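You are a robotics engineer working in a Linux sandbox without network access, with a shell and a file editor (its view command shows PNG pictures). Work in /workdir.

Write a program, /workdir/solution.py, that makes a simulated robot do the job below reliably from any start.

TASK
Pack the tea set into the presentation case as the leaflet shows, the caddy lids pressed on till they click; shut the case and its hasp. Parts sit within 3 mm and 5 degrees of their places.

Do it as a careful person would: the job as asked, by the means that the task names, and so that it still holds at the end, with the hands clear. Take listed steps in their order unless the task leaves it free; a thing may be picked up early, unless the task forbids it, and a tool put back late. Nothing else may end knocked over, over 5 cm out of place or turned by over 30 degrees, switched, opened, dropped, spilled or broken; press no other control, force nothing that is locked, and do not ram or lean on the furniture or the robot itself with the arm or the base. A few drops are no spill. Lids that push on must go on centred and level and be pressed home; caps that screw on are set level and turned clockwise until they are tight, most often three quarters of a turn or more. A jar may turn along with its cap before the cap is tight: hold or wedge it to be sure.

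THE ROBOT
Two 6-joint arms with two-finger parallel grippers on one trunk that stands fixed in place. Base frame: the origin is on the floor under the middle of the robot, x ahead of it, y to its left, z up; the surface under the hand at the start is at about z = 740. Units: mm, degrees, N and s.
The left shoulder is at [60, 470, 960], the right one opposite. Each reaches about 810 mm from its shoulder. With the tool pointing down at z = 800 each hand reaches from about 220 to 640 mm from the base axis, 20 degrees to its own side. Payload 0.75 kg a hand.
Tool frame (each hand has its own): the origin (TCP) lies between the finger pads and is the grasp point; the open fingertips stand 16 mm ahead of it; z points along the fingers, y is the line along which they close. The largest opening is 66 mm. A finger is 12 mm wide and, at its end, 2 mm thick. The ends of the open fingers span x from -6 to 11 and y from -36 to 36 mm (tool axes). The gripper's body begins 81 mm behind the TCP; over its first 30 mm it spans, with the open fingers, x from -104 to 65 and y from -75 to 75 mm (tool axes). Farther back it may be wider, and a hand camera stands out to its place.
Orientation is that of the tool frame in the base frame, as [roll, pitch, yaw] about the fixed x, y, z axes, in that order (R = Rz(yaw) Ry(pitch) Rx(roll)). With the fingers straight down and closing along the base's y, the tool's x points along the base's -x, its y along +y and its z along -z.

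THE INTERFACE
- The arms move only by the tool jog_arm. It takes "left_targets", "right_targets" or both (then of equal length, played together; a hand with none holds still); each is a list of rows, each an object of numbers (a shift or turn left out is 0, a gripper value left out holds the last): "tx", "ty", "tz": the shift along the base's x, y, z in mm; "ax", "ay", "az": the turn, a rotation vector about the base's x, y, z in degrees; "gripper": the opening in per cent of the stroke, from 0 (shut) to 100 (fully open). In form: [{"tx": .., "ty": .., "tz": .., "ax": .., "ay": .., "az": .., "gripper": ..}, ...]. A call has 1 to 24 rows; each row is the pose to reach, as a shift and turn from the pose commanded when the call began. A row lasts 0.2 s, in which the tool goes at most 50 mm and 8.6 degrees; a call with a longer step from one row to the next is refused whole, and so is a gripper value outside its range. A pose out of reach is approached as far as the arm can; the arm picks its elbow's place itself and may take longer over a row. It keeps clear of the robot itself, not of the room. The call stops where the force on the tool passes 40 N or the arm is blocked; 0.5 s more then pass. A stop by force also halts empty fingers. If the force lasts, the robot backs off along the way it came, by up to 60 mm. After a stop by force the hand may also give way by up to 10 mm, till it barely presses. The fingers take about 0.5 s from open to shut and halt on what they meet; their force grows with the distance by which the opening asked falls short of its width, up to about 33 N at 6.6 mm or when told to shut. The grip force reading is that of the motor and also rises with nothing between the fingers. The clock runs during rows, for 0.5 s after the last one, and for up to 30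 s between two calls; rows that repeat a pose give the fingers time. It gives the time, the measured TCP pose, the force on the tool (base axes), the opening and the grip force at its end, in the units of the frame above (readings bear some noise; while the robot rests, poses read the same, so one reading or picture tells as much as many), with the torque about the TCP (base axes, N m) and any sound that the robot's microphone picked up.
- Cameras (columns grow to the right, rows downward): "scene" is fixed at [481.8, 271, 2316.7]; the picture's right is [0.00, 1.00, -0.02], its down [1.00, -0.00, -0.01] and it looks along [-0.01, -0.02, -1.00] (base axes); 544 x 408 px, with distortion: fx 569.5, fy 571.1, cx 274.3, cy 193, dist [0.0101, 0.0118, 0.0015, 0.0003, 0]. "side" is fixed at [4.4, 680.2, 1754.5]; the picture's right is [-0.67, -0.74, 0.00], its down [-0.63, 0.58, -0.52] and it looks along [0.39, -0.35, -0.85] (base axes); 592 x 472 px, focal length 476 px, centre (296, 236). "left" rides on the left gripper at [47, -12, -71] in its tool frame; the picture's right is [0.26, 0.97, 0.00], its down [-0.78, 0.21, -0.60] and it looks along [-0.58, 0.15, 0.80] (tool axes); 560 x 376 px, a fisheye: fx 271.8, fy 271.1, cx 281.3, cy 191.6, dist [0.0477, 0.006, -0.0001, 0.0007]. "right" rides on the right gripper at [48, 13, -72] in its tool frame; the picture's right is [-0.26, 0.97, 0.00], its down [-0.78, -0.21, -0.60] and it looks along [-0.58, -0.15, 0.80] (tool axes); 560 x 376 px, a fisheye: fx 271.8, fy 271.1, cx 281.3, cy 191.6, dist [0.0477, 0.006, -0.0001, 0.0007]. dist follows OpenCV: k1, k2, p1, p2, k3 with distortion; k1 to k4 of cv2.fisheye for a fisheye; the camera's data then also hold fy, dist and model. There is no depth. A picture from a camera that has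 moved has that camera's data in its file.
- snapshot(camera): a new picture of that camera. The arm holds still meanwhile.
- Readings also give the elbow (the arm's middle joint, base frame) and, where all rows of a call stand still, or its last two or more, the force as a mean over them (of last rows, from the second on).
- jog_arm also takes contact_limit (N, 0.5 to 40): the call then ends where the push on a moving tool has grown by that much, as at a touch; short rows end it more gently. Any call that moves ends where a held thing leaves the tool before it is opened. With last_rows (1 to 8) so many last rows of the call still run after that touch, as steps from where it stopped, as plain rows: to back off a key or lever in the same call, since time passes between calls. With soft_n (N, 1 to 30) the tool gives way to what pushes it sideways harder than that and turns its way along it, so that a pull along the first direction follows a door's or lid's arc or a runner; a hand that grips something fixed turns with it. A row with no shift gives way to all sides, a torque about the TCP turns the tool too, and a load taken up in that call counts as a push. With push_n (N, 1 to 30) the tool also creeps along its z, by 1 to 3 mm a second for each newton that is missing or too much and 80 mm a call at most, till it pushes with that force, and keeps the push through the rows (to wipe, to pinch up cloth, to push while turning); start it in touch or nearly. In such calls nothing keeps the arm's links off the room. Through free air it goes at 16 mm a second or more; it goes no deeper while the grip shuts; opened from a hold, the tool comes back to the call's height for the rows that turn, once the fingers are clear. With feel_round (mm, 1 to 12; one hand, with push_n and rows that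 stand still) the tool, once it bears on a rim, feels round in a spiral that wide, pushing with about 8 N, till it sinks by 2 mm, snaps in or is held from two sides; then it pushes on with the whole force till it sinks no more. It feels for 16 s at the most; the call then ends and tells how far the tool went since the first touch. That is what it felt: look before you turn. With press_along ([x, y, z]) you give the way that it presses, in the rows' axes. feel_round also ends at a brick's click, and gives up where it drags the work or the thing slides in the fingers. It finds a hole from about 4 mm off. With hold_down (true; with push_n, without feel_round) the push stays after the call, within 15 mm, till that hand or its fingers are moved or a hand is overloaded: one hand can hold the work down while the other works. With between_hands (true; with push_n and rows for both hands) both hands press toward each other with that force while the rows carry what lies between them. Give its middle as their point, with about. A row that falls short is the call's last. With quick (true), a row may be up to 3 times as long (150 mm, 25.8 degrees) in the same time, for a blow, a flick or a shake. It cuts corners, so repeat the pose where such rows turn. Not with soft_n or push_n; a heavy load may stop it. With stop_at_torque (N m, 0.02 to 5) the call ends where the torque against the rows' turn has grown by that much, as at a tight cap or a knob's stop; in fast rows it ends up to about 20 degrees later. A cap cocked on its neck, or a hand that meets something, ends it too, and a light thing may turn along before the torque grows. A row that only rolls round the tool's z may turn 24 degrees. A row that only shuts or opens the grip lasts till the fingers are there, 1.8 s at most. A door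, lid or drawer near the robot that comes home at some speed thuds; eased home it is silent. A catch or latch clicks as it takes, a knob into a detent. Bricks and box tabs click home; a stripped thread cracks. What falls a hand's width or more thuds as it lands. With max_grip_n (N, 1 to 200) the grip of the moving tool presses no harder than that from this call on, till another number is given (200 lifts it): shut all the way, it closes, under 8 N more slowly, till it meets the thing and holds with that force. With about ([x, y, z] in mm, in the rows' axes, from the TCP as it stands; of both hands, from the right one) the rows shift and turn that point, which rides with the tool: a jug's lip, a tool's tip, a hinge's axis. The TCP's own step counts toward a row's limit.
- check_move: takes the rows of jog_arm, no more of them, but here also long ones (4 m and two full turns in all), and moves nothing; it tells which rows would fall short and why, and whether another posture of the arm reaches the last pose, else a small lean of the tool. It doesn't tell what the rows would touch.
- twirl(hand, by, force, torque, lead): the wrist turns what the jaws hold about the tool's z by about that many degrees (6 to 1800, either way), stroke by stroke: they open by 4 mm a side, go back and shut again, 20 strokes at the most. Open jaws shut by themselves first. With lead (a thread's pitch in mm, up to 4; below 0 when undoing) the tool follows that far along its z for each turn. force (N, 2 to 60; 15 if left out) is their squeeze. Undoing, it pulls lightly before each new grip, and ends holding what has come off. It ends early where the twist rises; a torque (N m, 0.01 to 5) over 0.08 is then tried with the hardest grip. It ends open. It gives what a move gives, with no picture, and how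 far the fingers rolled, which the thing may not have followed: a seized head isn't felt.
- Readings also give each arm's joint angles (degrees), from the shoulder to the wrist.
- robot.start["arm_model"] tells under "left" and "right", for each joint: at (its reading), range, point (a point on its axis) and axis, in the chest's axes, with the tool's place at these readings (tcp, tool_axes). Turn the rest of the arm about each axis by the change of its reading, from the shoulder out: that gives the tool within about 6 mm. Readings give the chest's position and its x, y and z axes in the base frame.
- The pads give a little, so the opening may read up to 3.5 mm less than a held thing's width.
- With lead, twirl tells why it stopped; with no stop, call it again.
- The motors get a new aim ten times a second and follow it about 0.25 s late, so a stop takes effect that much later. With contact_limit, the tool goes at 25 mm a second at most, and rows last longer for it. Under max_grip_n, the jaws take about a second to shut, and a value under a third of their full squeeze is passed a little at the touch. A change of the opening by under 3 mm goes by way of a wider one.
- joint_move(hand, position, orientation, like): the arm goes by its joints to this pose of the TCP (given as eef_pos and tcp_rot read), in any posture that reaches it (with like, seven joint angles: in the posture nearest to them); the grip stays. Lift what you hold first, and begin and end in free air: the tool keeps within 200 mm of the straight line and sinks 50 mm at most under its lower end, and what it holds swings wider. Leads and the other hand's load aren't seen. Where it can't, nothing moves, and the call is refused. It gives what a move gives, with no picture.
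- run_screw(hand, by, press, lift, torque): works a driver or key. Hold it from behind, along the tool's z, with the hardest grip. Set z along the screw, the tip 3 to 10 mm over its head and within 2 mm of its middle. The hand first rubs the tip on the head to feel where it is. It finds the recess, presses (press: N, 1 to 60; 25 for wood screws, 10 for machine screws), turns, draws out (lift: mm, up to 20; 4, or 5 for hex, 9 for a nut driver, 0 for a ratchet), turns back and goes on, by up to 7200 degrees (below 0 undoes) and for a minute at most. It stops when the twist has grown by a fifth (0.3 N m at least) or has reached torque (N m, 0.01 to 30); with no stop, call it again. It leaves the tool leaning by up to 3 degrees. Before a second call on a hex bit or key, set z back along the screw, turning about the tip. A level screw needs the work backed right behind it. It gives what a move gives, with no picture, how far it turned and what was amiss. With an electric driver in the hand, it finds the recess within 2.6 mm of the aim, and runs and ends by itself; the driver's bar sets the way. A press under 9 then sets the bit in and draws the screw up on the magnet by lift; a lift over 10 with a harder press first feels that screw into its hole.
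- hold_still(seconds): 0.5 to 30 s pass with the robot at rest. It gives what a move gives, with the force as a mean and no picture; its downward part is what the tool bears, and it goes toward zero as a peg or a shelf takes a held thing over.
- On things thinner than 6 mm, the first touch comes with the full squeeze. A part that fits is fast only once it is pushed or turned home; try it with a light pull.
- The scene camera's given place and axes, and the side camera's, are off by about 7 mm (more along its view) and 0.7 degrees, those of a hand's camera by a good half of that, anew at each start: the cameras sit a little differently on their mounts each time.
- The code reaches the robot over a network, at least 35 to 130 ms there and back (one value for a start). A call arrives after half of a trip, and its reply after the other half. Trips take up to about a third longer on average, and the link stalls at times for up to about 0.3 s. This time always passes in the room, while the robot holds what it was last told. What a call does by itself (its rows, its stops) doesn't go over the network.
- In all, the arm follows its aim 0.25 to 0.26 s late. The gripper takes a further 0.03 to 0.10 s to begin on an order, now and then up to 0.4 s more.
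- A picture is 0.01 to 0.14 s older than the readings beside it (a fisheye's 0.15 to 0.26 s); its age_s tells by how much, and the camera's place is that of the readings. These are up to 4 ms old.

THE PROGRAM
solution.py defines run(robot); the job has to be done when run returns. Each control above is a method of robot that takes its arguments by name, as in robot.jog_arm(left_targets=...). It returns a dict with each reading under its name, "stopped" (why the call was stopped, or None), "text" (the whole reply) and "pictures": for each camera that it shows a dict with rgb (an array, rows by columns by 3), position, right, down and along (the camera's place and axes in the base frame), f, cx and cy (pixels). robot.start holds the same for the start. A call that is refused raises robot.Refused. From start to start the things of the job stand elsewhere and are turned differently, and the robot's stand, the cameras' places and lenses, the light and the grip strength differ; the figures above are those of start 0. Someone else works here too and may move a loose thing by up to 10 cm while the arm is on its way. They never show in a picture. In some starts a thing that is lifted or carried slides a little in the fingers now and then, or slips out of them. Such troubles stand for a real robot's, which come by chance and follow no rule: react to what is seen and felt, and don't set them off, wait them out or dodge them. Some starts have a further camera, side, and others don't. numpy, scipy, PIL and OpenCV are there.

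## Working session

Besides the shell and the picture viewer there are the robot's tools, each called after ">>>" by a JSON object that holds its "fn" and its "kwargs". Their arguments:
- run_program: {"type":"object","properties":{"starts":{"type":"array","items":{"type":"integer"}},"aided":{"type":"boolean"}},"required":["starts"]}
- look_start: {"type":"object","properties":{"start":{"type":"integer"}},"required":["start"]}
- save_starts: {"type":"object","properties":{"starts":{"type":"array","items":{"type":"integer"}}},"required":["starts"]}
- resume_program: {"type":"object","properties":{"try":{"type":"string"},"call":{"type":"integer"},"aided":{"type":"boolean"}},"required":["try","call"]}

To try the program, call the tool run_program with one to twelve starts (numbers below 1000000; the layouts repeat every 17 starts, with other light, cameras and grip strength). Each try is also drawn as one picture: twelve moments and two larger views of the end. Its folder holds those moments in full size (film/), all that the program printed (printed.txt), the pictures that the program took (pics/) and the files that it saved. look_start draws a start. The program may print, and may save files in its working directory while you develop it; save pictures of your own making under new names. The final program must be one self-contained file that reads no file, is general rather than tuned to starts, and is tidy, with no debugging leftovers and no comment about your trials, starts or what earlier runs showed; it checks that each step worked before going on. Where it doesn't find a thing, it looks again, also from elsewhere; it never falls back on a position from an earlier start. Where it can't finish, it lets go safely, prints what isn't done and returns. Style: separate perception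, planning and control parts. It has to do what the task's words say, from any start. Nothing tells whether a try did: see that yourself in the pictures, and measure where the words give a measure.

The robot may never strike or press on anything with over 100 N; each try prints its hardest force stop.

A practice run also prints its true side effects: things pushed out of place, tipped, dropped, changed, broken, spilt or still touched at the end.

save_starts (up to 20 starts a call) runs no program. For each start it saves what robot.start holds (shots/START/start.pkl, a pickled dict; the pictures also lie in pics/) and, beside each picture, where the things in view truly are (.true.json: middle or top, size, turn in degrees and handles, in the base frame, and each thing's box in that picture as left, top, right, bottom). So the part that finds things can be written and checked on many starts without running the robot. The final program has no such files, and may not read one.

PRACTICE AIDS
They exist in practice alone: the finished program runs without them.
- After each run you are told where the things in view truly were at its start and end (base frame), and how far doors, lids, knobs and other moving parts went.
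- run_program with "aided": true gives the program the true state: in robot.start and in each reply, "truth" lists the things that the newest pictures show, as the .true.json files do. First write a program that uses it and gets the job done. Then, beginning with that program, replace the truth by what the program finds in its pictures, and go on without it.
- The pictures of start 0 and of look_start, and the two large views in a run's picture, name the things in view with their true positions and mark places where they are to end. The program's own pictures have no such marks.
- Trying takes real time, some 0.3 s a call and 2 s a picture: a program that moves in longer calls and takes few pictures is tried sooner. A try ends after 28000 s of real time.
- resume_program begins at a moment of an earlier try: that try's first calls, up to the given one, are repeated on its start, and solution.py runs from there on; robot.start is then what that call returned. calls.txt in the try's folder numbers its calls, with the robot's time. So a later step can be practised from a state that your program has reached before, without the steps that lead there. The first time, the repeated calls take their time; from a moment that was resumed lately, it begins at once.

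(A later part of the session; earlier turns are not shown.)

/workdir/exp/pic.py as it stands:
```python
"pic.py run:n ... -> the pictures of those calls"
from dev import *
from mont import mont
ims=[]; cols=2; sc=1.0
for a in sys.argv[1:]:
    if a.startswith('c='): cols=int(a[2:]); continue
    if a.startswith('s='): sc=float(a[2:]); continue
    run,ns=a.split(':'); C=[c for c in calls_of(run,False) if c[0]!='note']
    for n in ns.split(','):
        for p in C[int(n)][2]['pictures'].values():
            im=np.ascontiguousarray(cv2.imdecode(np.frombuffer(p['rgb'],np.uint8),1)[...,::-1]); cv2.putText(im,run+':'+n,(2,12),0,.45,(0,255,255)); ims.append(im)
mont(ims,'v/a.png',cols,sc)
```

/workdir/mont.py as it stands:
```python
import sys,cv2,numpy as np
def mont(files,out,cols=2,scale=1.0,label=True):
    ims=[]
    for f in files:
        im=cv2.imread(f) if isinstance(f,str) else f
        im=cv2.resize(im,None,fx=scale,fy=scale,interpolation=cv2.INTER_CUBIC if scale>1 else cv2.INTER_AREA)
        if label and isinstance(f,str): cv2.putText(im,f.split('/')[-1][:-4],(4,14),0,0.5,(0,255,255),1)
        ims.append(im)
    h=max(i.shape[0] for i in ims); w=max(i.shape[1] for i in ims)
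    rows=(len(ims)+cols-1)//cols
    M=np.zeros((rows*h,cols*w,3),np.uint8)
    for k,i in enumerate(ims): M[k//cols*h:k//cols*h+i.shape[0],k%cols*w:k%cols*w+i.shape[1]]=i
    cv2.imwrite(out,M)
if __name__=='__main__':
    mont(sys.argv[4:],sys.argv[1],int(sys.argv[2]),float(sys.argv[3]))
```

>>> {"fn": "run_program", "kwargs": {"starts": [4,5,10,13,15,16], "aided": true}}

```text
start 4: the program ran to its end; ended at 519 s after 289 calls; force stops 0; side effects: case infuser on the floor; picture: runs/031_start4/film.png
truly, at the start (base frame, mm): presentation case middle [544.0, 14.0, 762.0], turned -87.0 degrees; teapot middle [355.0, 380.0, 773.0], turned 176.0 degrees; infuser middle [329.0, 175.0, 756.0], turned -148.0 degrees; teapot lid middle [659.0, 247.0, 760.0], turned 9.0 degrees; pitcher middle [468.0, 525.0, 765.0], turned -10.0 degrees; tea sieve middle [359.0, 91.0, 749.0], turned -154.0 degrees; red caddy middle [450.0, 220.0, 777.0], turned -176.0 degrees; green caddy middle [448.0, 361.0, 777.0], turned -180.0 degrees; bamboo saucer middle [342.0, -76.0, 747.0], turned 111.0 degrees; flowered cup middle [311.0, -163.0, 759.0], turned -117.0 degrees; bamboo saucer middle [479.0, -321.0, 755.0], turned -110.0 degrees; flowered cup middle [699.0, -421.0, 759.0], turned 57.0 degrees; bamboo saucer middle [452.0, -207.0, 755.0], turned 177.0 degrees; flowered cup middle [607.0, -259.0, 765.0], turned 98.0 degrees; bamboo saucer middle [544.0, -474.0, 747.0], turned -44.0 degrees; flowered cup middle [348.0, -295.0, 765.0], turned -81.0 degrees
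truly, at the end (base frame, mm): presentation case middle [487.0, 19.0, 762.0], turned -92.0 degrees; teapot middle [545.0, 109.0, 774.0], turned -96.0 degrees; infuser middle [282.0, 105.0, 20.0], turned -126.0 degrees; teapot lid middle [659.0, 247.0, 760.0], turned 9.0 degrees; pitcher middle [542.0, 5.0, 777.0], turned 154.0 degrees; tea sieve middle [329.0, 97.0, 749.0], turned -162.0 degrees; red caddy middle [450.0, 220.0, 777.0], turned -176.0 degrees; green caddy middle [448.0, 361.0, 777.0], turned -180.0 degrees; bamboo saucer middle [342.0, -76.0, 747.0], turned 111.0 degrees; flowered cup middle [311.0, -163.0, 759.0], turned -117.0 degrees; bamboo saucer middle [479.0, -321.0, 755.0], turned -110.0 degrees; flowered cup middle [699.0, -421.0, 759.0], turned 57.0 degrees; bamboo saucer middle [452.0, -207.0, 755.0], turned 177.0 degrees; flowered cup middle [607.0, -259.0, 765.0], turned 98.0 degrees; bamboo saucer middle [544.0, -474.0, 747.0], turned -44.0 degrees; flowered cup middle [348.0, -295.0, 765.0], turned -81.0 degrees
packing the infuser: the infuser has slipped out of the fingers
FAILED too many surveys
calls 289 cpu 96 case [492.4  19.4] -92.01645785649478 missing ['infuser']

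start 5: the program ran to its end; ended at 1055 s after 580 calls; force stops 0; side effects: none; picture: runs/031_start5/film.png
truly, at the start (base frame, mm): presentation case middle [502.0, 116.0, 762.0], turned -21.0 degrees; teapot middle [324.0, 444.0, 773.0], turned -74.0 degrees; infuser middle [278.0, 329.0, 760.0], turned -44.0 degrees; teapot lid middle [467.0, 332.0, 760.0], turned 111.0 degrees; pitcher middle [433.0, 626.0, 765.0], turned 110.0 degrees; tea sieve middle [540.0, 628.0, 749.0], turned 158.0 degrees; red caddy middle [496.0, 416.0, 777.0], turned 72.0 degrees; green caddy middle [592.0, 417.0, 777.0], turned -77.0 degrees; bamboo saucer middle [378.0, -112.0, 755.0], turned 168.0 degrees; flowered cup middle [660.0, -206.0, 759.0], turned 91.0 degrees; bamboo saucer middle [338.0, -236.0, 755.0], turned 116.0 degrees; flowered cup middle [561.0, -220.0, 765.0], turned 142.0 degrees; bamboo saucer middle [587.0, -306.0, 755.0], turned 145.0 degrees; flowered cup middle [640.0, -97.0, 757.0], turned 77.0 degrees; bamboo saucer middle [463.0, -264.0, 755.0], turned -52.0 degrees; flowered cup middle [378.0, -387.0, 757.0], turned -65.0 degrees
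truly, at the end (base frame, mm): presentation case middle [460.0, 124.0, 762.0], turned -88.0 degrees; teapot middle [511.0, 217.0, 774.0], turned -88.0 degrees; infuser middle [512.0, 217.0, 785.0], turned -142.0 degrees; teapot lid middle [511.0, 216.0, 808.0], turned -93.0 degrees; pitcher middle [515.0, 114.0, 777.0], turned 13.0 degrees; tea sieve middle [514.0, 114.0, 801.0], turned -1.0 degrees; red caddy middle [519.0, 52.0, 781.0], turned 0.0 degrees; green caddy middle [520.0, 0.0, 781.0], turned -142.0 degrees; bamboo saucer middle [434.0, 234.0, 779.0], turned 13.0 degrees; bamboo saucer middle [438.0, 160.0, 779.0], turned 151.0 degrees; bamboo saucer middle [442.0, 13.0, 779.0], turned 167.0 degrees; flowered cup middle [435.0, 233.0, 793.0], turned 180.0 degrees; bamboo saucer middle [439.0, 87.0, 779.0], turned -65.0 degrees; flowered cup middle [442.0, 13.0, 793.0], turned 36.0 degrees; bamboo scoop middle [387.0, 123.0, 782.0], turned -88.0 degrees; red caddy lid middle [519.0, 52.0, 805.0], turned 25.0 degrees
DONE
calls 580 cpu 146 case [462.7 128.2] -87.99719248809393 missing []

start 10: the program ran to its end; ended at 1054 s after 588 calls; force stops 0; side effects: none; picture: runs/031_start10/film.png
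truly, at the start (base frame, mm): presentation case middle [497.0, 68.0, 762.0], turned -92.0 degrees; teapot middle [485.0, 483.0, 773.0], turned -162.0 degrees; infuser middle [426.0, 349.0, 764.0], turned -69.0 degrees; teapot lid middle [269.0, 427.0, 752.0], turned -8.0 degrees; pitcher middle [597.0, 384.0, 773.0], turned 121.0 degrees; tea sieve middle [312.0, 124.0, 749.0], turned -102.0 degrees; red caddy middle [298.0, 246.0, 774.0], turned 39.0 degrees; green caddy middle [285.0, 579.0, 769.0], turned 174.0 degrees; bamboo saucer middle [305.0, -177.0, 755.0], turned -102.0 degrees; flowered cup middle [515.0, -165.0, 765.0], turned -90.0 degrees; bamboo saucer middle [298.0, 22.0, 747.0], turned 101.0 degrees; flowered cup middle [340.0, -438.0, 757.0], turned 87.0 degrees; bamboo saucer middle [445.0, -233.0, 755.0], turned -101.0 degrees; flowered cup middle [652.0, -189.0, 759.0], turned -27.0 degrees; bamboo saucer middle [302.0, -340.0, 755.0], turned -174.0 degrees; flowered cup middle [601.0, -305.0, 765.0], turned 165.0 degrees
truly, at the end (base frame, mm): presentation case middle [472.0, 68.0, 762.0], turned -90.0 degrees; teapot middle [527.0, 159.0, 774.0], turned -89.0 degrees; infuser middle [528.0, 158.0, 785.0], turned 167.0 degrees; teapot lid middle [528.0, 157.0, 808.0], turned -131.0 degrees; pitcher middle [529.0, 57.0, 777.0], turned 80.0 degrees; red caddy middle [529.0, -6.0, 781.0], turned -81.0 degrees; green caddy middle [530.0, -56.0, 781.0], turned -107.0 degrees; bamboo saucer middle [451.0, 104.0, 779.0], turned -66.0 degrees; bamboo saucer middle [451.0, 179.0, 779.0], turned 119.0 degrees; flowered cup middle [452.0, -44.0, 793.0], turned 134.0 degrees; bamboo saucer middle [452.0, 32.0, 779.0], turned -124.0 degrees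; bamboo saucer middle [453.0, -42.0, 779.0], turned -169.0 degrees; flowered cup middle [454.0, 33.0, 793.0], turned -159.0 degrees; bamboo scoop middle [400.0, 68.0, 782.0], turned 90.0 degrees; red caddy lid middle [529.0, -6.0, 805.0], turned -119.0 degrees; green caddy lid middle [530.0, -56.0, 805.0], turned 60.0 degrees
packing the red caddy: the red caddy is not where it was
packing the green caddy: the green caddy is not where it was
DONE
calls 588 cpu 127 case [479.   73.4] -89.5029203981353 missing []

start 13: the program ran to its end; ended at 943 s after 544 calls; force stops 0; side effects: none; picture: runs/031_start13/film.png
truly, at the start (base frame, mm): presentation case middle [471.0, 70.0, 762.0], turned -90.0 degrees; teapot middle [311.0, 467.0, 773.0], turned -153.0 degrees; infuser middle [422.0, 374.0, 764.0], turned -137.0 degrees; teapot lid middle [270.0, 375.0, 752.0], turned 99.0 degrees; pitcher middle [591.0, 316.0, 773.0], turned -70.0 degrees; tea sieve middle [501.0, 313.0, 757.0], turned -9.0 degrees; red caddy middle [312.0, 143.0, 769.0], turned 26.0 degrees; green caddy middle [560.0, 575.0, 769.0], turned 66.0 degrees; bamboo saucer middle [306.0, 62.0, 747.0], turned -72.0 degrees; flowered cup middle [437.0, -179.0, 765.0], turned -13.0 degrees; bamboo saucer middle [294.0, -288.0, 755.0], turned -62.0 degrees; flowered cup middle [357.0, -400.0, 765.0], turned -144.0 degrees; bamboo saucer middle [579.0, -360.0, 755.0], turned 161.0 degrees; flowered cup middle [700.0, -104.0, 757.0], turned -117.0 degrees; bamboo saucer middle [732.0, -213.0, 747.0], turned -118.0 degrees; flowered cup middle [459.0, -262.0, 765.0], turned 46.0 degrees
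truly, at the end (base frame, mm): presentation case middle [461.0, 91.0, 762.0], turned -90.0 degrees; teapot middle [517.0, 182.0, 774.0], turned -88.0 degrees; infuser middle [518.0, 180.0, 785.0], turned 95.0 degrees; teapot lid middle [518.0, 180.0, 808.0], turned -7.0 degrees; pitcher middle [516.0, 78.0, 777.0], turned -21.0 degrees; tea sieve middle [516.0, 78.0, 801.0], turned 175.0 degrees; red caddy middle [517.0, 17.0, 781.0], turned -48.0 degrees; green caddy middle [516.0, -33.0, 781.0], turned -66.0 degrees; bamboo saucer middle [442.0, 202.0, 779.0], turned -75.0 degrees; flowered cup middle [442.0, 203.0, 793.0], turned 23.0 degrees; bamboo saucer middle [440.0, 128.0, 779.0], turned -29.0 degrees; flowered cup middle [439.0, -20.0, 793.0], turned -109.0 degrees; bamboo saucer middle [440.0, -19.0, 779.0], turned 1.0 degrees; flowered cup middle [441.0, 56.0, 793.0], turned -48.0 degrees; bamboo saucer middle [441.0, 54.0, 779.0], turned -94.0 degrees; flowered cup middle [441.0, 129.0, 793.0], turned 107.0 degrees
turning the case toward the robot: the case is not between the fingers
DONE
calls 544 cpu 97 case [455.9  93.6] -90.6143983196216 missing []

start 15: the program ran to its end; ended at 1194 s after 662 calls; force stops 0; side effects: none; picture: runs/031_start15/film.png
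truly, at the start (base frame, mm): presentation case middle [622.0, 218.0, 762.0], turned -19.0 degrees; teapot middle [351.0, 570.0, 773.0], turned 34.0 degrees; infuser middle [476.0, 544.0, 764.0], turned 95.0 degrees; teapot lid middle [635.0, 439.0, 760.0], turned -101.0 degrees; pitcher middle [386.0, 372.0, 765.0], turned -11.0 degrees; tea sieve middle [649.0, 719.0, 749.0], turned -121.0 degrees; red caddy middle [569.0, 496.0, 777.0], turned -156.0 degrees; green caddy middle [495.0, 466.0, 777.0], turned 64.0 degrees; bamboo saucer middle [374.0, 240.0, 747.0], turned 64.0 degrees; flowered cup middle [660.0, -52.0, 765.0], turned -87.0 degrees; bamboo saucer middle [671.0, -163.0, 755.0], turned 129.0 degrees; flowered cup middle [323.0, -19.0, 757.0], turned -164.0 degrees; bamboo saucer middle [420.0, -1.0, 755.0], turned -159.0 degrees; flowered cup middle [554.0, -251.0, 757.0], turned 93.0 degrees; bamboo saucer middle [373.0, 108.0, 747.0], turned 6.0 degrees; flowered cup middle [379.0, -184.0, 765.0], turned -166.0 degrees
truly, at the end (base frame, mm): presentation case middle [480.0, 227.0, 762.0], turned -87.0 degrees; teapot middle [530.0, 319.0, 774.0], turned -88.0 degrees; infuser middle [529.0, 318.0, 785.0], turned 33.0 degrees; teapot lid middle [529.0, 318.0, 808.0], turned 57.0 degrees; pitcher middle [536.0, 216.0, 777.0], turned -77.0 degrees; tea sieve middle [536.0, 217.0, 801.0], turned 166.0 degrees; red caddy middle [539.0, 155.0, 781.0], turned 125.0 degrees; green caddy middle [543.0, 103.0, 781.0], turned -51.0 degrees; bamboo saucer middle [454.0, 336.0, 779.0], turned 86.0 degrees; flowered cup middle [455.0, 262.0, 793.0], turned 6.0 degrees; bamboo saucer middle [460.0, 187.0, 779.0], turned 65.0 degrees; flowered cup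 middle [453.0, 336.0, 793.0], turned -123.0 degrees; bamboo saucer middle [456.0, 261.0, 779.0], turned -130.0 degrees; flowered cup middle [463.0, 115.0, 793.0], turned 137.0 degrees; bamboo saucer middle [464.0, 114.0, 779.0], turned 3.0 degrees; bamboo scoop middle [407.0, 221.0, 782.0], turned -87.0 degrees
packing the saucer 2: the saucer cannot be set down as it is held
packing the saucer 4: the saucer is not between the fingers
DONE
calls 662 cpu 123 case [483.2 224. ] -87.50858440247323 missing []

start 16: the program ran to its end; ended at 988 s after 569 calls; force stops 0; side effects: none; picture: runs/031_start16/film.png
truly, at the start (base frame, mm): presentation case middle [651.0, -146.0, 762.0], turned -178.0 degrees; teapot middle [281.0, 314.0, 770.0], turned 99.0 degrees; infuser middle [321.0, -68.0, 756.0], turned -50.0 degrees; teapot lid middle [333.0, 217.0, 760.0], turned 6.0 degrees; pitcher middle [511.0, 318.0, 773.0], turned 63.0 degrees; tea sieve middle [329.0, 63.0, 757.0], turned -134.0 degrees; red caddy middle [481.0, 123.0, 777.0], turned 23.0 degrees; green caddy middle [621.0, 17.0, 769.0], turned -68.0 degrees; bamboo saucer middle [325.0, -162.0, 747.0], turned 98.0 degrees; flowered cup middle [548.0, -425.0, 765.0], turned -10.0 degrees; bamboo saucer middle [409.0, -631.0, 751.0], turned 66.0 degrees; flowered cup middle [781.0, -419.0, 757.0], turned -21.0 degrees; bamboo saucer middle [282.0, -528.0, 755.0], turned -49.0 degrees; flowered cup middle [296.0, -341.0, 765.0], turned -86.0 degrees; bamboo saucer middle [408.0, -513.0, 755.0], turned 172.0 degrees; flowered cup middle [529.0, -569.0, 765.0], turned 128.0 degrees
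truly, at the end (base frame, mm): presentation case middle [476.0, -146.0, 762.0], turned -91.0 degrees; teapot middle [532.0, -58.0, 774.0], turned -91.0 degrees; infuser middle [532.0, -58.0, 785.0], turned -37.0 degrees; teapot lid middle [531.0, -59.0, 808.0], turned 154.0 degrees; pitcher middle [531.0, -160.0, 777.0], turned 24.0 degrees; tea sieve middle [530.0, -160.0, 801.0], turned -128.0 degrees; red caddy middle [531.0, -220.0, 781.0], turned 13.0 degrees; green caddy middle [529.0, -272.0, 781.0], turned -128.0 degrees; bamboo saucer middle [456.0, -34.0, 779.0], turned 105.0 degrees; flowered cup middle [454.0, -109.0, 793.0], turned 32.0 degrees; bamboo saucer middle [455.0, -258.0, 779.0], turned 74.0 degrees; bamboo saucer middle [455.0, -182.0, 779.0], turned 16.0 degrees; flowered cup middle [455.0, -35.0, 793.0], turned -62.0 degrees; bamboo saucer middle [454.0, -109.0, 779.0], turned -131.0 degrees; flowered cup middle [453.0, -182.0, 793.0], turned 178.0 degrees; bamboo scoop middle [402.0, -147.0, 782.0], turned -91.0 degrees
DONE
calls 569 cpu 89 case [ 479.8 -154.4] -91.38867636730762 missing []
```

```bash
cd /workdir; grep -n -v "^   call" runs/031_start4/log.txt | cut -c1-220 | sed -n 1,140p | tail -100
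```

```text
1:== checkpoint 0 finding the parts t 0.0 cpu 2
2:   case seen [(76768, 100.0)]
3:   case seen [(76288, 100.0)]
4:  stock [('teapot', np.float64(0.67), array([355., 381., 773.]), 0)] unsure 1 spots 3 missing ['teapot']
5:  stock [('teapot', np.float64(0.77), array([355., 381., 773.]), 0)] unsure 0 spots 2 missing []
6:== checkpoint 41 turning the case toward the robot t 93.3 cpu 34
7: way [(549.0, 13.0, -87), (494.0, 18.0, -87)] ['sieve']
8:   hover #43 sieve merit 0.90 d [ 0.2 -0.1 -0.1  0.   0.   0. ] tilt 0.0 {'c': '221/230', 'l': '8/16', 'r': '12/15'} 
9:   reached [-0.7 -0.3  0.4]
10:   grip [-0.9  0.4 -0.7] gap 53.6 width 55.6
11:   put risk 0.05
12:   held #49 sieve merit 0.80 d [ 0.1  0.1  0.  -0.4 -0.  -0. ] tilt 0.3 {'c': '28/29', 'l': '13/17', 'r': '3/5'} 
13:   above [ 0.4 -0.3  0.9] stop 0.0
14:   lowered [ 0.8 -1.1  1.3] aim 0.0
15:   left #54 sieve merit 0.90 d [ 0.9 -1.2 -0.2  0.   0.  -0.1] tilt 0.0 {'c': '193/204', 'l': '6/21', 'r': '15/17'} 
16:== checkpoint 54 turning the case toward the robot t 117.3 cpu 37
17: way [(549.0, 13.0, -87), (494.0, 18.0, -87)] []
18: haul left 48.300000000000004 [-108.   -78.9] lean 0 5 1.29
19:   reached [ 0.1  0.2 -0. ]
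20:   grip [-0.1  0.3 -0.3] gap 48.3
21:   pulled [ 1.2 -0.1  0.2 -0.2  0.   4.2] 48.3
22:   pulled [ 2.   3.2  0.5 -0.2  0.1 -2.8] 48.3
23:   case seen [(78248, 100.0)]
24:   case [492.5  18.3] -92.02753171645729 slip [1.8 1.2 0.  0.  0.  0.7]
25:== checkpoint 66 packing the teapot t 139.9 cpu 44
26: leg teapot left risk 0.70 lean 10 tilt 0 final
27:   hover #68 teapot merit 0.72 d [ 0.5  0.3  0.5 -0.   0.   0.1] tilt 0.0 {'l': '44/46'} 
28:   reached [0.1 0.2 0.5]
29:   grip [ 0.  -0.1  0.2] gap 59.6 width 59.45
30:   put risk 0.26
31:   held #75 teapot merit 0.73 d [ 0.7 -1.4 -5.6 -1.7 -0.9  0.1] tilt 1.8 {'c': '84/94', 'l': '22/23'} 
32:   held #77 teapot merit 0.72 d [ 0.3 -0.1  0.1 -0.1 -0.3  0.1] tilt 0.8 {'c': '85/95', 'l': '24/25'} 
33:   above [-0.4 -0.4 -0.6] stop 0.0
34:   entered [-0.1  0.4 23.2] entry 31.0 turn [ 0.2  0.1 -0. ]
35:   lowered [-0.7 -0.1  0.8] aim 0.0
36:   left #84 teapot merit 0.70 d [-1.3  0.3 -0.1 -0.1 -0.1  0.3] tilt 0.2 {'c': '97/106', 'l': '42/46'} 
37:   judged [-1.3  0.3 -0.1] tilt 0.2 turned 0.3 aside 1.4 raised -0.1
38:== checkpoint 84 packing the pitcher t 169.2 cpu 47
39: leg pitcher left risk 1.42 lean 51 tilt 91 final
40:   hover #87 pitcher merit 0.59 d [-0.9 -2.5 -2.8  3.3 -0.5 -0.1] tilt 87.6 {'c': '15/20', 'l': '39/43'} 
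41:   reached [-0.4 -0.2 -1.4]
42:   grip [-0.6 -0.5 -1.5] gap 49.2 width 51.48451443569554
43:   put risk 0.55
44:   held #94 pitcher merit 0.87 d [-0.6  1.   2.8  1.5  1.   0.2] tilt 1.7 {'c': '110/117', 'r': '16/17'} 
45:   held #96 pitcher merit 0.87 d [-0.1  0.1  0.1  0.1  0.1  0. ] tilt 0.5 {'c': '100/109', 'r': '15/16'} 
46:   above [-0.4  0.2 -0.6] stop 2.7
47:   entered [-1.4 -0.5 19.6] entry 28.0 turn [-0.1  0.1 -0. ]
48:   lowered [-0.  -1.1  4.5] aim 2.7
49:   left #102 pitcher merit 0.88 d [-1.2  0.4  1.1  0.6  0.7 -0. ] tilt 0.9 {'c': '108/115', 'r': '11/12'} 
50:   judged [-0.9  0.1  1.1] tilt 0.9 turned 0.0 aside 0.9 raised 1.4
51:== checkpoint 102 packing the infuser t 206.1 cpu 49
52: leg infuser left risk 0.28 lean 10 tilt 0 final
53:   hover #105 infuser merit 0.89 d [ 0.5 -1.  -0.4  0.   0.   2.4] tilt 0.0 {'c': '78/80', 'l': '21/22'} 
54:   reached [-0.1  1.1  0.1]
55:   grip [ 0.1  0.6 -0.5] gap 43.7 width 45.82608695652174
57:!! trouble: the infuser has slipped out of the fingers 
59:   case seen [(68824, 100.0)]
60:  stock [] unsure 0 spots 2 missing ['infuser']
61:  stock [] unsure 0 spots 0 missing ['infuser']
62:== checkpoint 140 packing the infuser t 264.6 cpu 59
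63:   case seen [(68728, 100.0)]
64:  stock [] unsure 0 spots 2 missing ['infuser']
65:  stock [] unsure 0 spots 0 missing ['infuser']
66:== checkpoint 169 packing the infuser t 315.6 cpu 68
67:   case seen [(68952, 100.0)]
68:  stock [] unsure 0 spots 0 missing ['infuser']
69:== checkpoint 198 packing the infuser t 367.3 cpu 73
70:   case seen [(69056, 100.0)]
71:  stock [] unsure 0 spots 2 missing ['infuser']
72:  stock [] unsure 0 spots 0 missing ['infuser']
73:== checkpoint 227 packing the infuser t 412.5 cpu 81
74:   case seen [(68944, 100.0)]
75:  stock [] unsure 0 spots 2 missing ['infuser']
76:  stock [] unsure 0 spots 0 missing ['infuser']
77:== checkpoint 258 packing the infuser t 467.6 cpu 89
78:   case seen [(68872, 100.0)]
79:  stock [] unsure 0 spots 1 missing ['infuser']
80:  stock [] unsure 0 spots 0 missing ['infuser']
81:== checkpoint 289 packing the infuser t 519.4 cpu 96
82:== checkpoint 289 end t 519.4 cpu 96
```

```bash
cd /workdir && for s in 4 5 10 13 15 16; do echo == $s; grep -n -E "thud|blocked|left the tool|stopped|!!" runs/031_start$s/log.txt | cut -c1-200; grep -n "hardest" runs/031_start$s/printed.txt | cut -c1-200; done
```

```text
== 4
56:   call 109 jog_arm {'stopped': 'stopped in row 4 (left hand): the held thing left the tool; the commanded pose is now the measured one'}
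57:!! trouble: the infuser has slipped out of the fingers 
58:   call 110 jog_arm {'heard': 'thud'}
== 5
== 10
93:!! trouble: the red caddy is not where it was 
123:!! trouble: the green caddy is not where it was 
== 13
11:!! trouble: the case is not between the fingers 
375:   call 530 jog_arm {'stopped': 'stopped in row 5 (left hand): the held thing left the tool; the commanded pose is now the measured one', 'heard': 'thud'}
== 15
196:!! trouble: the saucer cannot be set down as it is held 
245:!! trouble: the saucer is not between the fingers 
== 16
```

```bash
cd /workdir && cat exp/t2.py; ./py exp/t2.py 031_start4 103 112; cat src/m_control.py
```

```text
from mk import *
C=[c for c in calls_of(sys.argv[1],False) if c[0]!='note']
for i in range(int(sys.argv[2]),int(sys.argv[3])+1):
    name,kw,o=C[i]
    if name!='jog_arm':
        print(i,name,[(t['name'],t['centre'],t['tilt']) for t in o.get('truth') or [] if t['name'] in sys.argv[4:]]); continue
    side='left' if 'left_targets' in kw else 'right'; rows=kw[side+'_targets']
    print(i,side,len(rows),{k:v for k,v in kw.items() if 'targets' not in k},np.round([rows[-1][k] for k in ROW_KEYS],1),'->',o[side+'_eef_pos'],o[side+'_finger_gap'],o[side+'_finger_force'],o[side+'_force'],o['time_s'],o['stopped'] or '',o.get('heard',''))
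    if o['stopped']: print(np.round([[r[k] for k in ROW_KEYS] for r in rows],0)); print([(t['name'],t['centre'],t['tilt']) for t in o.get('truth') or [] if t['name'] in sys.argv[4:]])
103 left 24 {} [-190.5  116.6  -11.5   26.   -41.5 -149.2] -> [338.2, 164.2, 842.4] 59.5 0.0 [6.6, -6.0, -3.4] 212.1  
104 left 2 {} [ 0.  0.  0. -0. -0. -0.] -> [338.1, 164.7, 842.8] 59.5 0.0 [6.6, -7.0, -3.8] 213.0  
105 snapshot []
106 left 4 {} [ -5.    5.9 -57.8   1.    0.6   0.2] -> [334.5, 170.3, 795.7] 59.5 0.2 [0.4, -1.0, 3.3] 214.6  
107 left 4 {} [ -2.1   1.2 -13.3  -0.2   0.1   0.2] -> [332.2, 172.6, 783.1] 59.5 0.1 [-0.6, 1.1, 2.0] 215.9  
108 left 1 {'max_grip_n': 20.0} [0. 0. 0. 0. 0. 0.] -> [332.4, 172.1, 782.5] 43.7 19.3 [2.2, -1.2, 3.8] 217.3  
109 left 4 {} [ 5.8 -4.2 37.3 -1.3 -1.3 -0.2] -> [333.9, 171.3, 808.6] 8.2 0.0 [-2.0, 3.5, -1.0] 219.6 stopped in row 4 (left hand): the held thing left the tool; the commanded pose is now the measured one 
[[ 6. -5. 21. -1. -1. -0.]
 [ 6. -4. 29. -1. -1. -0.]
 [ 6. -4. 37. -1. -1. -0.]
 [ 6. -4. 37. -1. -1. -0.]]
[]
110 left 1 {} [0. 0. 0. 0. 0. 0.] -> [333.7, 171.2, 808.6] 15.8 0.1 [1.0, 0.4, 0.5] 220.5  thud
111 left 7 {} [ 6.8 -7.5 56.7 -0.7 -0.7 -0.1] -> [339.5, 165.8, 854.9] 15.8 0.0 [1.2, -1.1, -5.3] 222.5  
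112 left 11 {} [-23.9 271.7  88.8  -4.2  -7.5  39.5] -> [318.0, 433.0, 954.8] 65.8 0.0 [7.1, -1.9, 0.2] 225.3  

# ======================================================================
# Control: moving a soft arm accurately
# ======================================================================

ROW_KEYS = ('tx', 'ty', 'tz', 'ax', 'ay', 'az')
CREEP = (10.0, 4.0)


class Drive:
    """A Kalman filter on how an arm trails its command: by gravity, by a dead band against its motion, and by a drift.

    The commanded pose itself is never read, so a shift of it and a turn about its own axes are estimated too.
    """
    OFFSET, SAG, BAND, DRIFT = (slice(i, i + 6) for i in range(0, 24, 6))
    NOISE, WANDER = vec(0.12, 0.1, 0.12, 0.14, 0.15, 0.2), vec(0.05, 0.14, 0.12, 0.1, 0.1, 0.08)

    def __init__(self, linkage, angles):
        self.linkage = linkage
        self.x = np.r_[np.zeros(6), 0, -0.8, -0.55, -0.4, -0.2, 0, 0.11, 0.68, 0.43, 0.09, 0.12, 0.18, np.zeros(6)]
        self.P = np.diag(np.r_[np.zeros(6), 0, 0.12, 0.15, 0.6, 0.5, 0, 0.03, 0.08, 0.06, 0.04, 0.04, 0.05, self.WANDER] ** 2)
        self.command = None
        self.restart(angles)

    def restart(self, angles):
        """Guesses the command afresh from where the arm rests."""
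        self.command = self.linkage.tool(angles + self.lag(angles, 0.0))
        self.P[self.OFFSET], self.P[:, self.OFFSET] = 0.0, 0.0
        self.P[self.OFFSET, self.OFFSET] = np.diag(vec(3.0, 3.0, 4.0, 0.8, 0.8, 0.4) ** 2)

    def terms(self, angles, lead):
        """The factors of the sags, the dead bands and the drifts in the joints' lags; lead is from -1 to 1."""
        loads = self.linkage.loads(angles)
        return loads, lead * (1 + vec(0, 0.8, 0.3, 0, 0, 0) * (np.abs(loads) - 1)), np.ones_like(loads)

    def lag(self, angles, lead):
        return sum(term * self.x[block] for term, block in zip(self.terms(angles, lead), (self.SAG, self.BAND, self.DRIFT)))

    def wander(self, travel):
        keep = 0.97 * math.exp(-travel / 40.0)
        self.x[self.DRIFT] *= keep
        self.P[self.DRIFT] *= keep
        self.P[:, self.DRIFT] *= keep
        self.P[self.DRIFT, self.DRIFT] += np.diag(self.WANDER ** 2 * (1 - keep ** 2))

    def _offset(self, step):
        return pose(self.command[:3, 3] + step[:3], self.command[:3, :3] @ turn(step[3:]))

    def learn(self, angles, lead, slid):
        """Takes in where the joints that slid came to rest."""
        aims = self.linkage.solve(np.array([self._offset(step) for step in np.vstack([np.zeros(6), 0.01 * np.eye(6)])]))[0]
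        H = np.hstack([(aims[0] - aims[1:]).T / 0.01] + [np.diag(term) for term in self.terms(angles, lead)])[slid]
        surprise = (aims[0] - angles - self.lag(angles, lead))[slid]
        S = H @ self.P @ H.T + np.diag(self.NOISE[slid] ** 2)
        S *= max(1.0, surprise @ np.linalg.solve(S, surprise) / 20.0)
        gain = self.P @ H.T @ np.linalg.inv(S)
        self.x += gain @ surprise
        self.P -= gain @ H @ self.P
        self.command = self._offset(self.x[self.OFFSET])
        self.x[self.OFFSET] = 0.0


class Arm:
    """Takes a tool to true poses."""

    def __init__(self, robot, side, calibration):
        self.robot, self.side, self.calibration = robot, side, calibration
        self.linkage = calibration.linkages[side]
        self.load, self.hold, self.clicked = None, None, False
        self.shunned = []  # poses to which it has failed to get
        self.take(robot.start)
        self.drive = Drive(self.linkage, self.angles)

    def take(self, reading):
        self.angles = self.linkage.solve(read_pose(reading, self.side))[0]
        self.gap = reading[self.side + '_finger_gap']
        self.force = np.array(reading[self.side + '_force'], float)
        self.calibration.travel(self.side, self.angles)
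        self.carry(self.load, self.hold)

    def carry(self, part, hold):
        """From now on the part, if any, rides with the tool, at the pose hold in its frame."""
        self.load, self.hold = part, hold
        if part:
            part.T = self.pose @ hold

    def balls(self, gap=0.0):
        """The hand, with the fingers at least so wide, and its load, as balls in the tool's frame."""
        balls = hand_balls(max(self.gap, gap))
        if self.load:
            points = apply(self.hold, np.vstack(self.load.shape.hulls))
            balls = np.vstack([balls, np.c_[points, np.zeros(len(points))]])
        return balls

    @property
    def pose(self):
        return self.calibration.tool(self.side, self.angles)

    def send(self, commands, **options):
        """Plays commanded poses; gap sets the fingers' opening (mm) from the first row on."""
        gap = options.pop('gap', None)
        extra = {} if gap is None else {'gripper': float(np.clip(100.0 * gap / FULL_GAP, 0.0, 100.0))}
        commands = [T for a, b in zip([self.drive.command] + commands, commands) for T in between(a, b, 48.0, 8.3)]
        for first in range(0, len(commands), 24):
            chunk, begin = commands[first:first + 24], self.angles
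            rows = [dict(zip(ROW_KEYS, difference(T, self.drive.command).tolist()), **extra) for T in chunk]
            try:
                reply = self.robot.jog_arm(**{self.side + '_targets': rows}, **options)
            except self.robot.Refused as refusal:
                raise Trouble('a move was refused: %s' % refusal)
            self.take(reply)
            self.clicked |= any(sound in (reply.get('heard') or '') for sound in ('snap', 'click'))
            self.drive.command = chunk[-1]
            self.drive.wander(norm(self.angles - begin))
            if reply['stopped']:
                self.drive.restart(self.angles)
                break
        if self.load and gap is None and self.gap < self.load.shape.width - 7.0:
            raise Lost(self.load, 'has slipped out of the fingers')
        return reply

    def follow(self, path, pace=(36.0, 7.0), free=True, rest=1, **options):
        """Moves through true poses. Only a free move, which touches nothing, tells how the joints trail."""
        path = [T for a, b in zip([self.pose] + list(path), path) for T in between(a, b, *pace)]
        goals = self.calibration.angles_for(self.side, np.array(path))[0]
        begin, leads = self.angles, [np.zeros(6)]
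        for step in np.diff(np.vstack([begin, goals]), axis=0):
            leads.append(np.clip(leads[-1] + 14.0 * step, -1.0, 1.0))
        aims = np.clip(goals + self.drive.lag(goals, np.array(leads[1:])), *(self.linkage.limits + [0.2, -0.2]).T)
        commands = list(self.linkage.tool(aims))
        reply = self.send(commands + commands[-1:] * rest, **options)
        slid = (np.abs(leads[-1]) > 0.95) & (np.abs(self.angles - begin) > 0.06)
        if free and not reply['stopped'] and slid.any():
            self.drive.learn(self.angles, leads[-1], slid)
        return reply

    def miss(self, T, point=(0.0, 0.0, 0.0)):
        """How far a point of the tool is from where it is with the tool at T."""
        return apply(self.pose, point) - apply(T, point)

    def height_over(self, seat):
        """How far the load's foot is above where it is with the tool at the seat."""
        return self.miss(seat, self.hold[:3, 3])[2]

    def settle(self, T, tolerance, point=(0.0, 0.0, 0.0), tries=4):
        """Corrects the pose till the point is within the tolerance, or twice that in height."""
        for _ in range(tries):
            if norm(self.miss(T, point) * vec(1, 1, 0.5)) < tolerance:
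                break
            self.follow([T], rest=2)
        return norm(self.miss(T, point) * vec(1, 1, 0.5))

    def reach_in(self, goal, clear):
        """Comes along the tool's axis to a pose, slowly over the last stretch; tells whether it got there."""
        near = backed_off(goal, clear)
        self.follow([near], rest=2)
        self.settle(near, 1.5)
        self.follow([goal], CREEP, rest=2)
        say('   reached', self.miss(goal))  #DEV
        return norm(self.miss(goal)) < 7.0 and self.settle(goal, 1.6, tries=2) < 3.5

    def descend(self, seat, height, enough):
        """Lowers the load toward a height over its seat, and once more if that is not enough."""
        aim = height
        for _ in range(2):
            self.follow([shifted(seat, UP * aim)], (4.0, 4.0) if self.height_over(seat) < aim + 14.0 else CREEP, free=False, rest=2)
            say('   lowered', self.miss(seat, self.hold[:3, 3]), 'aim %.1f' % aim)  #DEV
            if self.height_over(seat) < enough:
                break
            aim -= min(self.height_over(seat) - height, 3.5)

    def back_off(self, distance=HOVER):
        self.follow([backed_off(self.pose, min(20.0, distance)), backed_off(self.pose, distance)], (20.0, 6.0), rest=2)

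    def set_gap(self, gap, **options):
        return self.send([self.drive.command], gap=gap, **options)
```

```bash
cd /workdir && sed -n 362,395p runs/031_start13/log.txt | cut -c1-200; ./py exp/pic.py c=2 031_start4:105
```

```text
   hasp #517 {} 
   hasp (0.8565081567120189, (14, array([-0.6,  1. , -2.1])))
   pinched 4.0 24.9 [ 0.4 -0.2  0.8]
   led 3 24.9 [-0.5 -0.8 -0.6  0.1 -0.1 -0.3] radial -0.6 [ 7.6 -7.6 -2.2]
   snap #521 {} 
   led 7 24.9 [-0.2 -0.7 -2.9  0.1  0.  -0.3] radial -2.7 [  9.8 -13.3  -2. ]
   snap #523 {} 
   led 11 25.1 [ 0.1 -0.8 -1.8  0.2  0.1 -0.3] radial -1.6 [  9.1 -13.7  -4.8]
   snap #525 {} 
   led 15 25.2 [ 0.9 -0.9 -1.3  0.1  0.   0.1] radial -1.6 [  7.4 -12.8  -4.7]
   snap #527 {} 
   led 19 24.1 [ 0.1  0.1 -1.1  0.1 -0.  -0. ] radial -0.7 [ 1.4 -2.9  2.2]
   snap #529 {} 
   call 530 jog_arm {'stopped': 'stopped in row 5 (left hand): the held thing left the tool; the commanded pose is now the measured one', 'heard': 'thud'}
   led 23 0.0 [ 1.2  2.4 -0.3  0.7 -0.1 -0. ] radial -1.2 [-1.3  3.6 -2.7]
   snap #531 {} 
   case seen [(70424, 0.0), (21152, 45.0), (-344, 60.0), (-31752, 75.0), (-22720, 88.0), (-17872, 100.0)]
== checkpoint 535 shutting the hasp t 917.4 cpu 97
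 hasp left lean 34
   hasp #537 {'c': '51/61', 'l': '19/20', 'r': '4/6'} 
   hasp (0.9288808684392984, (-6, array([-0.7, -0. , -0.3])))
   pushed [-3.6 -3.1 -1.4  0.1  0.3 -0.8] [-7.7  8.6  5.4]
   hasp #543 {'c': '52/61', 'l': '19/20', 'r': '5/6'} 
   hasp (0.9242437079369695, (86, array([-0.2, -1.8, -0.3])))
== checkpoint 543 clearing the hands t 939.7 cpu 97
== checkpoint 544 end t 943.3 cpu 97
```

View /workdir/v/a.png

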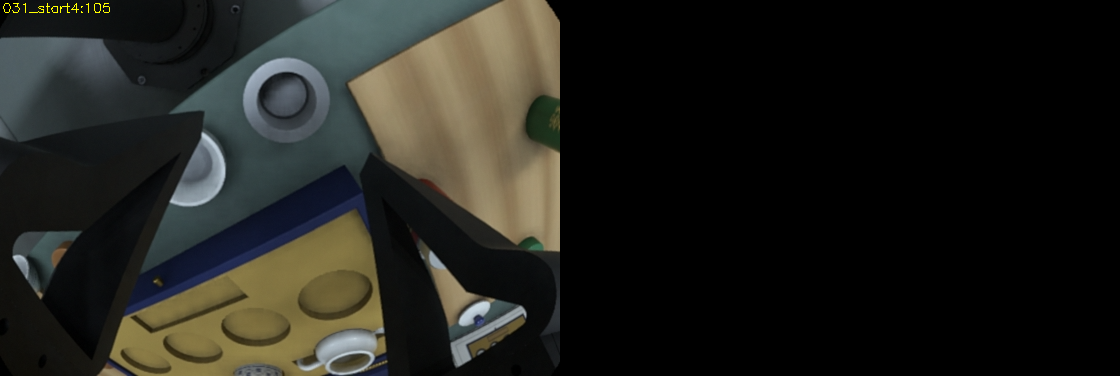

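```bash
cd /workdir && cat src/e_turned.py | sed -n 1,213p; cat runs/031_start4/calls.txt | sed -n 105,114p | cut -c1-300
```

```text
# ======================================================================
# Shapes: the parts of the tea set. A part's frame lies in the middle of its foot, z along its axis.
# ======================================================================

CHINA, STEEL, WOOD, KNOB = bits(GREY), bits(GREY, DARK) | MIRROR, bits(BROWN), bits(NAVY, CLOTH)
RED_PAINT, GREEN_PAINT = bits(RED, RUST, BROWN), bits(GREEN, OLIVE)


class Turned:
    """A round part.

    profile: (radius, height, materials from there up) of its outside; rings: (radius, height, change of colour, kind)
    of further edges; tilts: how it can come to rest; grip: (height, depth in the fingers) at which it is held;
    holds: (shift along x, azimuth) of the ways to hold it.
    """
    round, holds = True, [(0.0, azimuth) for azimuth in range(0, 360, 15)]

    def __init__(self, name, profile, rings, tilts, grip):
        self.name, self.rings, self.tilts, self.grip = name, rings, tilts, grip
        self.profile = np.array([row[:2] for row in profile], float)
        self.skins = np.array([row[2] for row in profile])
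        self.radius, self.height = self.profile.max(0)
        self.span = self.radius
        self.width = 2 * float(self.radius_at(grip[0]))
        self.middle = vec(0, 0, self.height / 2)
        a = (np.arange(36) + 0.5) * 2 * np.pi / 36
        self.radial = np.c_[np.cos(a), np.sin(a), 0 * a]
        self.body = (self.profile[:, None, :1] * self.radial[::2] + self.profile[:, None, 1:] * UP).reshape(-1, 3)
        self.hulls, self.core = [self.body], self

    def radius_at(self, heights):
        return np.interp(heights, self.profile[:, 1], self.profile[:, 0], left=0.0, right=0.0)

    def distance(self, points):
        h = points[..., 2]
        side = np.hypot(points[..., 0], points[..., 1]) - np.interp(h, self.profile[:, 1], self.profile[:, 0])
        end = np.maximum(-h, h - self.height)
        return np.hypot(np.maximum(side, 0), np.maximum(end, 0)) + np.minimum(np.maximum(side, end), 0)

    def pierced(self, eye, points, front_only):
        """Whether the lines of sight to the points run through the part."""
        d = unit(points - eye)
        level = (self.profile[:, 1] - points[:, 2:]) / np.where(np.abs(d[:, 2:]) < 1e-3, 1e-3, d[:, 2:])
        nearest = -np.sum(points[:, :2] * d[:, :2], 1) / (np.sum(d[:, :2] ** 2, 1) + 1e-9)
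        t = np.c_[level, nearest[:, None] * vec(0.15, 0.5, 1.0)]
        q = points[:, None] + t[..., None] * d[:, None]
        limit = np.c_[np.broadcast_to(self.profile[:, 0], level.shape), self.radius_at(q[:, -3:, 2])]
        inside = np.hypot(q[..., 0], q[..., 1]) < limit - 0.06
        return np.any(inside & (t < -0.3) if front_only else inside, 1)

    def silhouette(self, eye):
        r, h = self.profile.T
        count = len(self.radial)
        radial = np.tile(self.radial, (len(r), 1))
        points = np.repeat(r, count)[:, None] * radial + np.repeat(h, count)[:, None] * UP
        pieces = [Edges(points, np.c_[-radial[:, 1], radial[:, 0], radial[:, 2]], radial, ANY_CHANGE,
                        np.repeat(self.skins | np.roll(self.skins, 1) * (h > 0), count))
                  [(np.repeat(r, count) > 16.8) | (np.arange(len(points)) % 2 == 0)]]
        away, toward = math.hypot(eye[0], eye[1]) + 1e-6, math.atan2(eye[1], eye[0])
        for k in np.flatnonzero(np.diff(h) > 2.5):
            cosine = (r[k] + (eye[2] - h[k]) * (r[k + 1] - r[k]) / (h[k + 1] - h[k])) / away
            for sign in (1, -1) if abs(cosine) < 1 else ():
                out = bearing(math.degrees(toward + sign * math.acos(cosine)))
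                a, b = r[k] * out + h[k] * UP, r[k + 1] * out + h[k + 1] * UP
                seen = math.sqrt(max(norm(b - a) ** 2 - float((b - a) @ unit(a - eye)) ** 2, 0.0))
                if seen > 2.1:
                    pieces.append(Edges.line(a, b, out, ANY_CHANGE, round(seen / 4), self.skins[k]))
        edges = Edges.join(pieces)
        edges = edges[~self.pierced(eye, edges.point, False)]
        outward = unit(np.cross(edges.tangent, edges.point - eye))
        from_axis = edges.point - UP * np.clip(edges.point[:, 2:], 1.0, self.height - 1.0)
        sign = np.sign(np.sum(outward * from_axis, 1))
        return Edges(edges.point, edges.tangent, outward * sign[:, None], ANY_CHANGE, edges.inside)

    def outline(self, eye):
        pieces = [self.silhouette(eye)]
        for radius, height, change, kind in self.rings:
            ring = Edges.circle(height * UP, radius, change, 28)
            if kind == 'mouth':
                opening = ring.point + (eye - ring.point) * (self.height - height) / max(eye[2] - height, 1e-3)
                clear = np.hypot(opening[:, 0], opening[:, 1]) < self.profile[-1, 0] - 1.5
                pieces.append(ring[clear & (eye[2] > height + 15)])
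            elif kind == 'knob':
                pieces.append(ball_edges(eye, height * UP, radius, change))
            else:
                facing = np.sum(ring.outward * unit(eye - ring.point), 1) > 0.25
                keep = facing & ~self.pierced(eye, ring.point, True) & ((eye[2] > height + 2) | (kind == 'band'))
                pieces.append(Edges(ring.point, ring.tangent, -UP, change)[keep])
        return Edges.join(pieces)


def ball_edges(eye, centre, radius, change):
    """The outline of a ball on a lid, as far as the lid does not hide it."""
    edges = Edges.circle(np.zeros(3), radius, change, 12).placed(pose(centre, turn_onto(UP, unit(eye - centre))))
    return edges[(edges.point[:, 2] > centre[2] - 0.6 * radius) & (eye[2] > centre[2])]


class Teapot(Turned):
    """A round body with a spout toward -x and a handle toward +x; these are (x, height, radius) along their middles."""
    round, holds = False, [(0.0, end + azimuth) for end in (0, 180) for azimuth in range(-30, 31, 15)]
    TUBES = (np.array([(-32, 19.5, 5.4), (-41, 23, 5.0), (-46, 33, 4.3), (-49, 41, 3.9), (-55, 46.5, 3.6)]),
             np.array([(29, 38.5, 3.2), (38, 40, 3.2), (46, 35, 3.2), (48.6, 27, 3.2), (46, 19, 3.2), (39, 15, 3.2),
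                       (32, 14, 3.2)]))
    TUBE_BOX = (vec(-58.0, -5.5, 11.0), vec(52.0, 5.5, 49.0))

    def __init__(self, *args):
        super().__init__(*args)
        self.hulls, self.span, self.core = [self.body, box_points(*self.TUBE_BOX)], 58.0, Turned(*args)

    def distance(self, points):
        return np.minimum(super().distance(points), box_distance(points, *self.TUBE_BOX))

    def tubes(self, eye):
        pieces = []
        for tube in self.TUBES:
            knots = np.insert(tube, 1, 0.0, 1)
            samples = np.concatenate([knots[:-1] + t * np.diff(knots, axis=0) for t in (0.25, 0.75)])
            along = np.tile(unit(np.diff(knots[:, :3], axis=0)), (2, 1))
            across = unit(np.cross(along, samples[:, :3] - eye))
            pieces += [Edges(samples[:, :3] + side * samples[:, 3:], along, side, ANY_CHANGE, CHINA)
                       for side in (across, -across)]
        tubes = Edges.join(pieces)
        return tubes[~self.pierced(eye, tubes.point, False)]

    def outline(self, eye):
        return Edges.join([super().outline(eye), self.tubes(eye)])


class Scoop:
    """A trough along x, open at both ends."""
    name, round, tilts, grip = 'scoop', False, (0,), (14.0, 12.0)
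    holds = [(x, azimuth) for x in (0.0, -8.0, 8.0, -16.0, 16.0) for azimuth in (0, 180)]
    half_length, radius, inner, height = 55.0, 12.1, 9.7, 15.8
    width, span, middle = 2 * radius, 56.0, vec(0, 0, height / 2)

    def __init__(self):
        self.box = vec(-self.half_length, -self.radius, 0.0), vec(self.half_length, self.radius, self.height)
        self.body = np.array([(x, sign * y, z) for x in np.linspace(-1, 1, 23) * self.half_length for sign in (1, -1)
                              for y, z in ((6.0, 0.0), (11.0, 6.0), (self.radius, self.height))])
        self.hulls, self.core = [self.body], self

    def distance(self, points):
        return box_distance(points, *self.box)

    def outline(self, eye):
        pieces, angles = [], np.radians(np.linspace(-65.0, 65.0, 9))
        for sign in (1, -1):
            for y, change in ((self.radius, -BRIGHTER), (self.inner, BRIGHTER)):
                end = vec(self.half_length - 2, sign * y, self.height)
                pieces.append(Edges.line(end * vec(-1, 1, 1), end, vec(0, sign, 0), change, 16))
            end, out = vec(sign * self.half_length, 0.0, self.height), vec(sign, 0, 0)
            across = np.c_[0 * angles, np.sin(angles), -np.cos(angles)]
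            pieces.append(Edges(end + self.inner * across, np.cross(across, out), out, ANY_CHANGE))
            for y in (self.inner, -self.radius):
                pieces.append(Edges.line(end + vec(0, y, 0), end + vec(0, y + self.radius - self.inner, 0), out, ANY_CHANGE, 2))
        return Edges.join(pieces)


def caddy(name, paint, change):
    return Turned(name, [(20.8, 0, paint | MIRROR), (21.0, 44, paint | MIRROR), (19.5, 44.1, STEEL), (19.3, 56.5, STEEL), (18.2, 58, STEEL)],
                  [(18.4, 58, ANY_CHANGE, 'rim'), (21.0, 43.4, change, 'band')], (0, 90), (37.0, 8.0))


def caddy_lid(name, paint):
    return Turned(name, [(21.2, 0, paint), (21.4, 13.1, paint), (20.7, 14, paint)],
                  [(21.0, 13.6, ANY_CHANGE, 'rim')], (0,), (7.5, 11.0))


TEAPOT = Teapot('teapot', [(r, h, CHINA) for r, h in ((20, 0), (26.7, 7), (29.8, 14), (30, 22), (30, 30), (28.9, 38),
                                                       (23, 44), (23, 50))],
                [(19.5, 50, BRIGHTER, 'mouth'), (23, 50, ANY_CHANGE, 'rim')], (0,), (32.0, 12.0))
PITCHER = Turned('pitcher', [(r, h, CHINA) for r, h in ((17.7, 0), (17.7, 3), (25.6, 10.9), (25.8, 49), (25.8, 50))],
                 [(22.8, 50, BRIGHTER, 'mouth'), (25.9, 49.6, ANY_CHANGE, 'rim')], (0, 90, 180), (38.0, 8.0))
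INFUSER = Turned('infuser', [(r, h, STEEL) for r, h in ((14, 0), (16.9, 3), (17.1, 30.6), (22.8, 30.7), (23, 33))],
                 [(15.7, 33, BRIGHTER, 'mouth'), (23, 33, ANY_CHANGE, 'rim')], (0, 80, 90, 180), (32.0, 11.0))
SIEVE = Turned('sieve', [(r, h, CHINA) for r, h in ((18, 0), (21.5, 7), (27.2, 12), (28.1, 18), (28, 19))],
               [(25.4, 19, BRIGHTER, 'mouth'), (28, 18.6, ANY_CHANGE, 'rim')], (0, 180), (16.0, 9.0))
POT_LID = Turned('teapot lid', [(14, 0, CHINA), (14, 7, CHINA), (22.7, 7.1, CHINA), (23.1, 8.9, CHINA),
                                (5, 14, KNOB), (6.5, 19.5, KNOB), (4.5, 23.5, KNOB)],
                 [(6.0, 19.0, -BLUER, 'knob')], (0, 38), (19.5, 12.0))
RED_CADDY, GREEN_CADDY = caddy('red caddy', RED_PAINT, REDDER), caddy('green caddy', GREEN_PAINT, vec(-0.6, 1, -0.4))
CADDY_LIDS = RED_LID, GREEN_LID = caddy_lid('red lid', RED_PAINT), caddy_lid('green lid', GREEN_PAINT)
SAUCER = Turned('saucer', [(27.6, 0, WOOD), (28.1, 13.2, WOOD), (27.9, 13.8, WOOD)],
                [(14.9, 4.8, ANY_CHANGE, 'mouth'), (28, 13.5, ANY_CHANGE, 'rim')], (0,), (11.5, 12.0))
CUP = Turned('cup', [(r, h, CHINA) for r, h in ((12.3, 0), (12.3, 3), (16.5, 7.1), (20.8, 14), (22.9, 23), (25, 33.5),
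                                                (24.9, 34))],
             [(23.1, 34, BRIGHTER, 'mouth'), (25, 33.6, ANY_CHANGE, 'rim')], (0, 63, 180), (32.5, 7.0))
SCOOP = Scoop()

TEA_SET = {TEAPOT: 1, PITCHER: 1, INFUSER: 1, SIEVE: 1, POT_LID: 1, RED_CADDY: 1, GREEN_CADDY: 1, RED_LID: 1,
           GREEN_LID: 1, SAUCER: 4, CUP: 4, SCOOP: 1}


class Part:
    """One thing of the set, at a pose; merit tells how well the pictures bore that out.

    place is where it is packed; tries counts how often it has been set there.
    """

    def __init__(self, shape, T, merit=0.0):
        self.shape, self.T, self.merit, self.place, self.tries = shape, T, merit, None, 0

    @property
    def middle(self):
        return apply(self.T, self.shape.middle)

    @property
    def tilt(self):
        return angle_between(self.T[:3, 2], UP)

    def hulls(self):
        return [apply(self.T, hull) for hull in self.shape.hulls]
105 213.1 s snapshot
106 214.6 s jog_arm
107 215.9 s jog_arm
108 217.3 s jog_arm
109 219.6 s jog_arm
110 220.5 s jog_arm
111 222.5 s jog_arm
112 225.3 s jog_arm
113 225.3 s snapshot
114 229.0 s jog_arm
```

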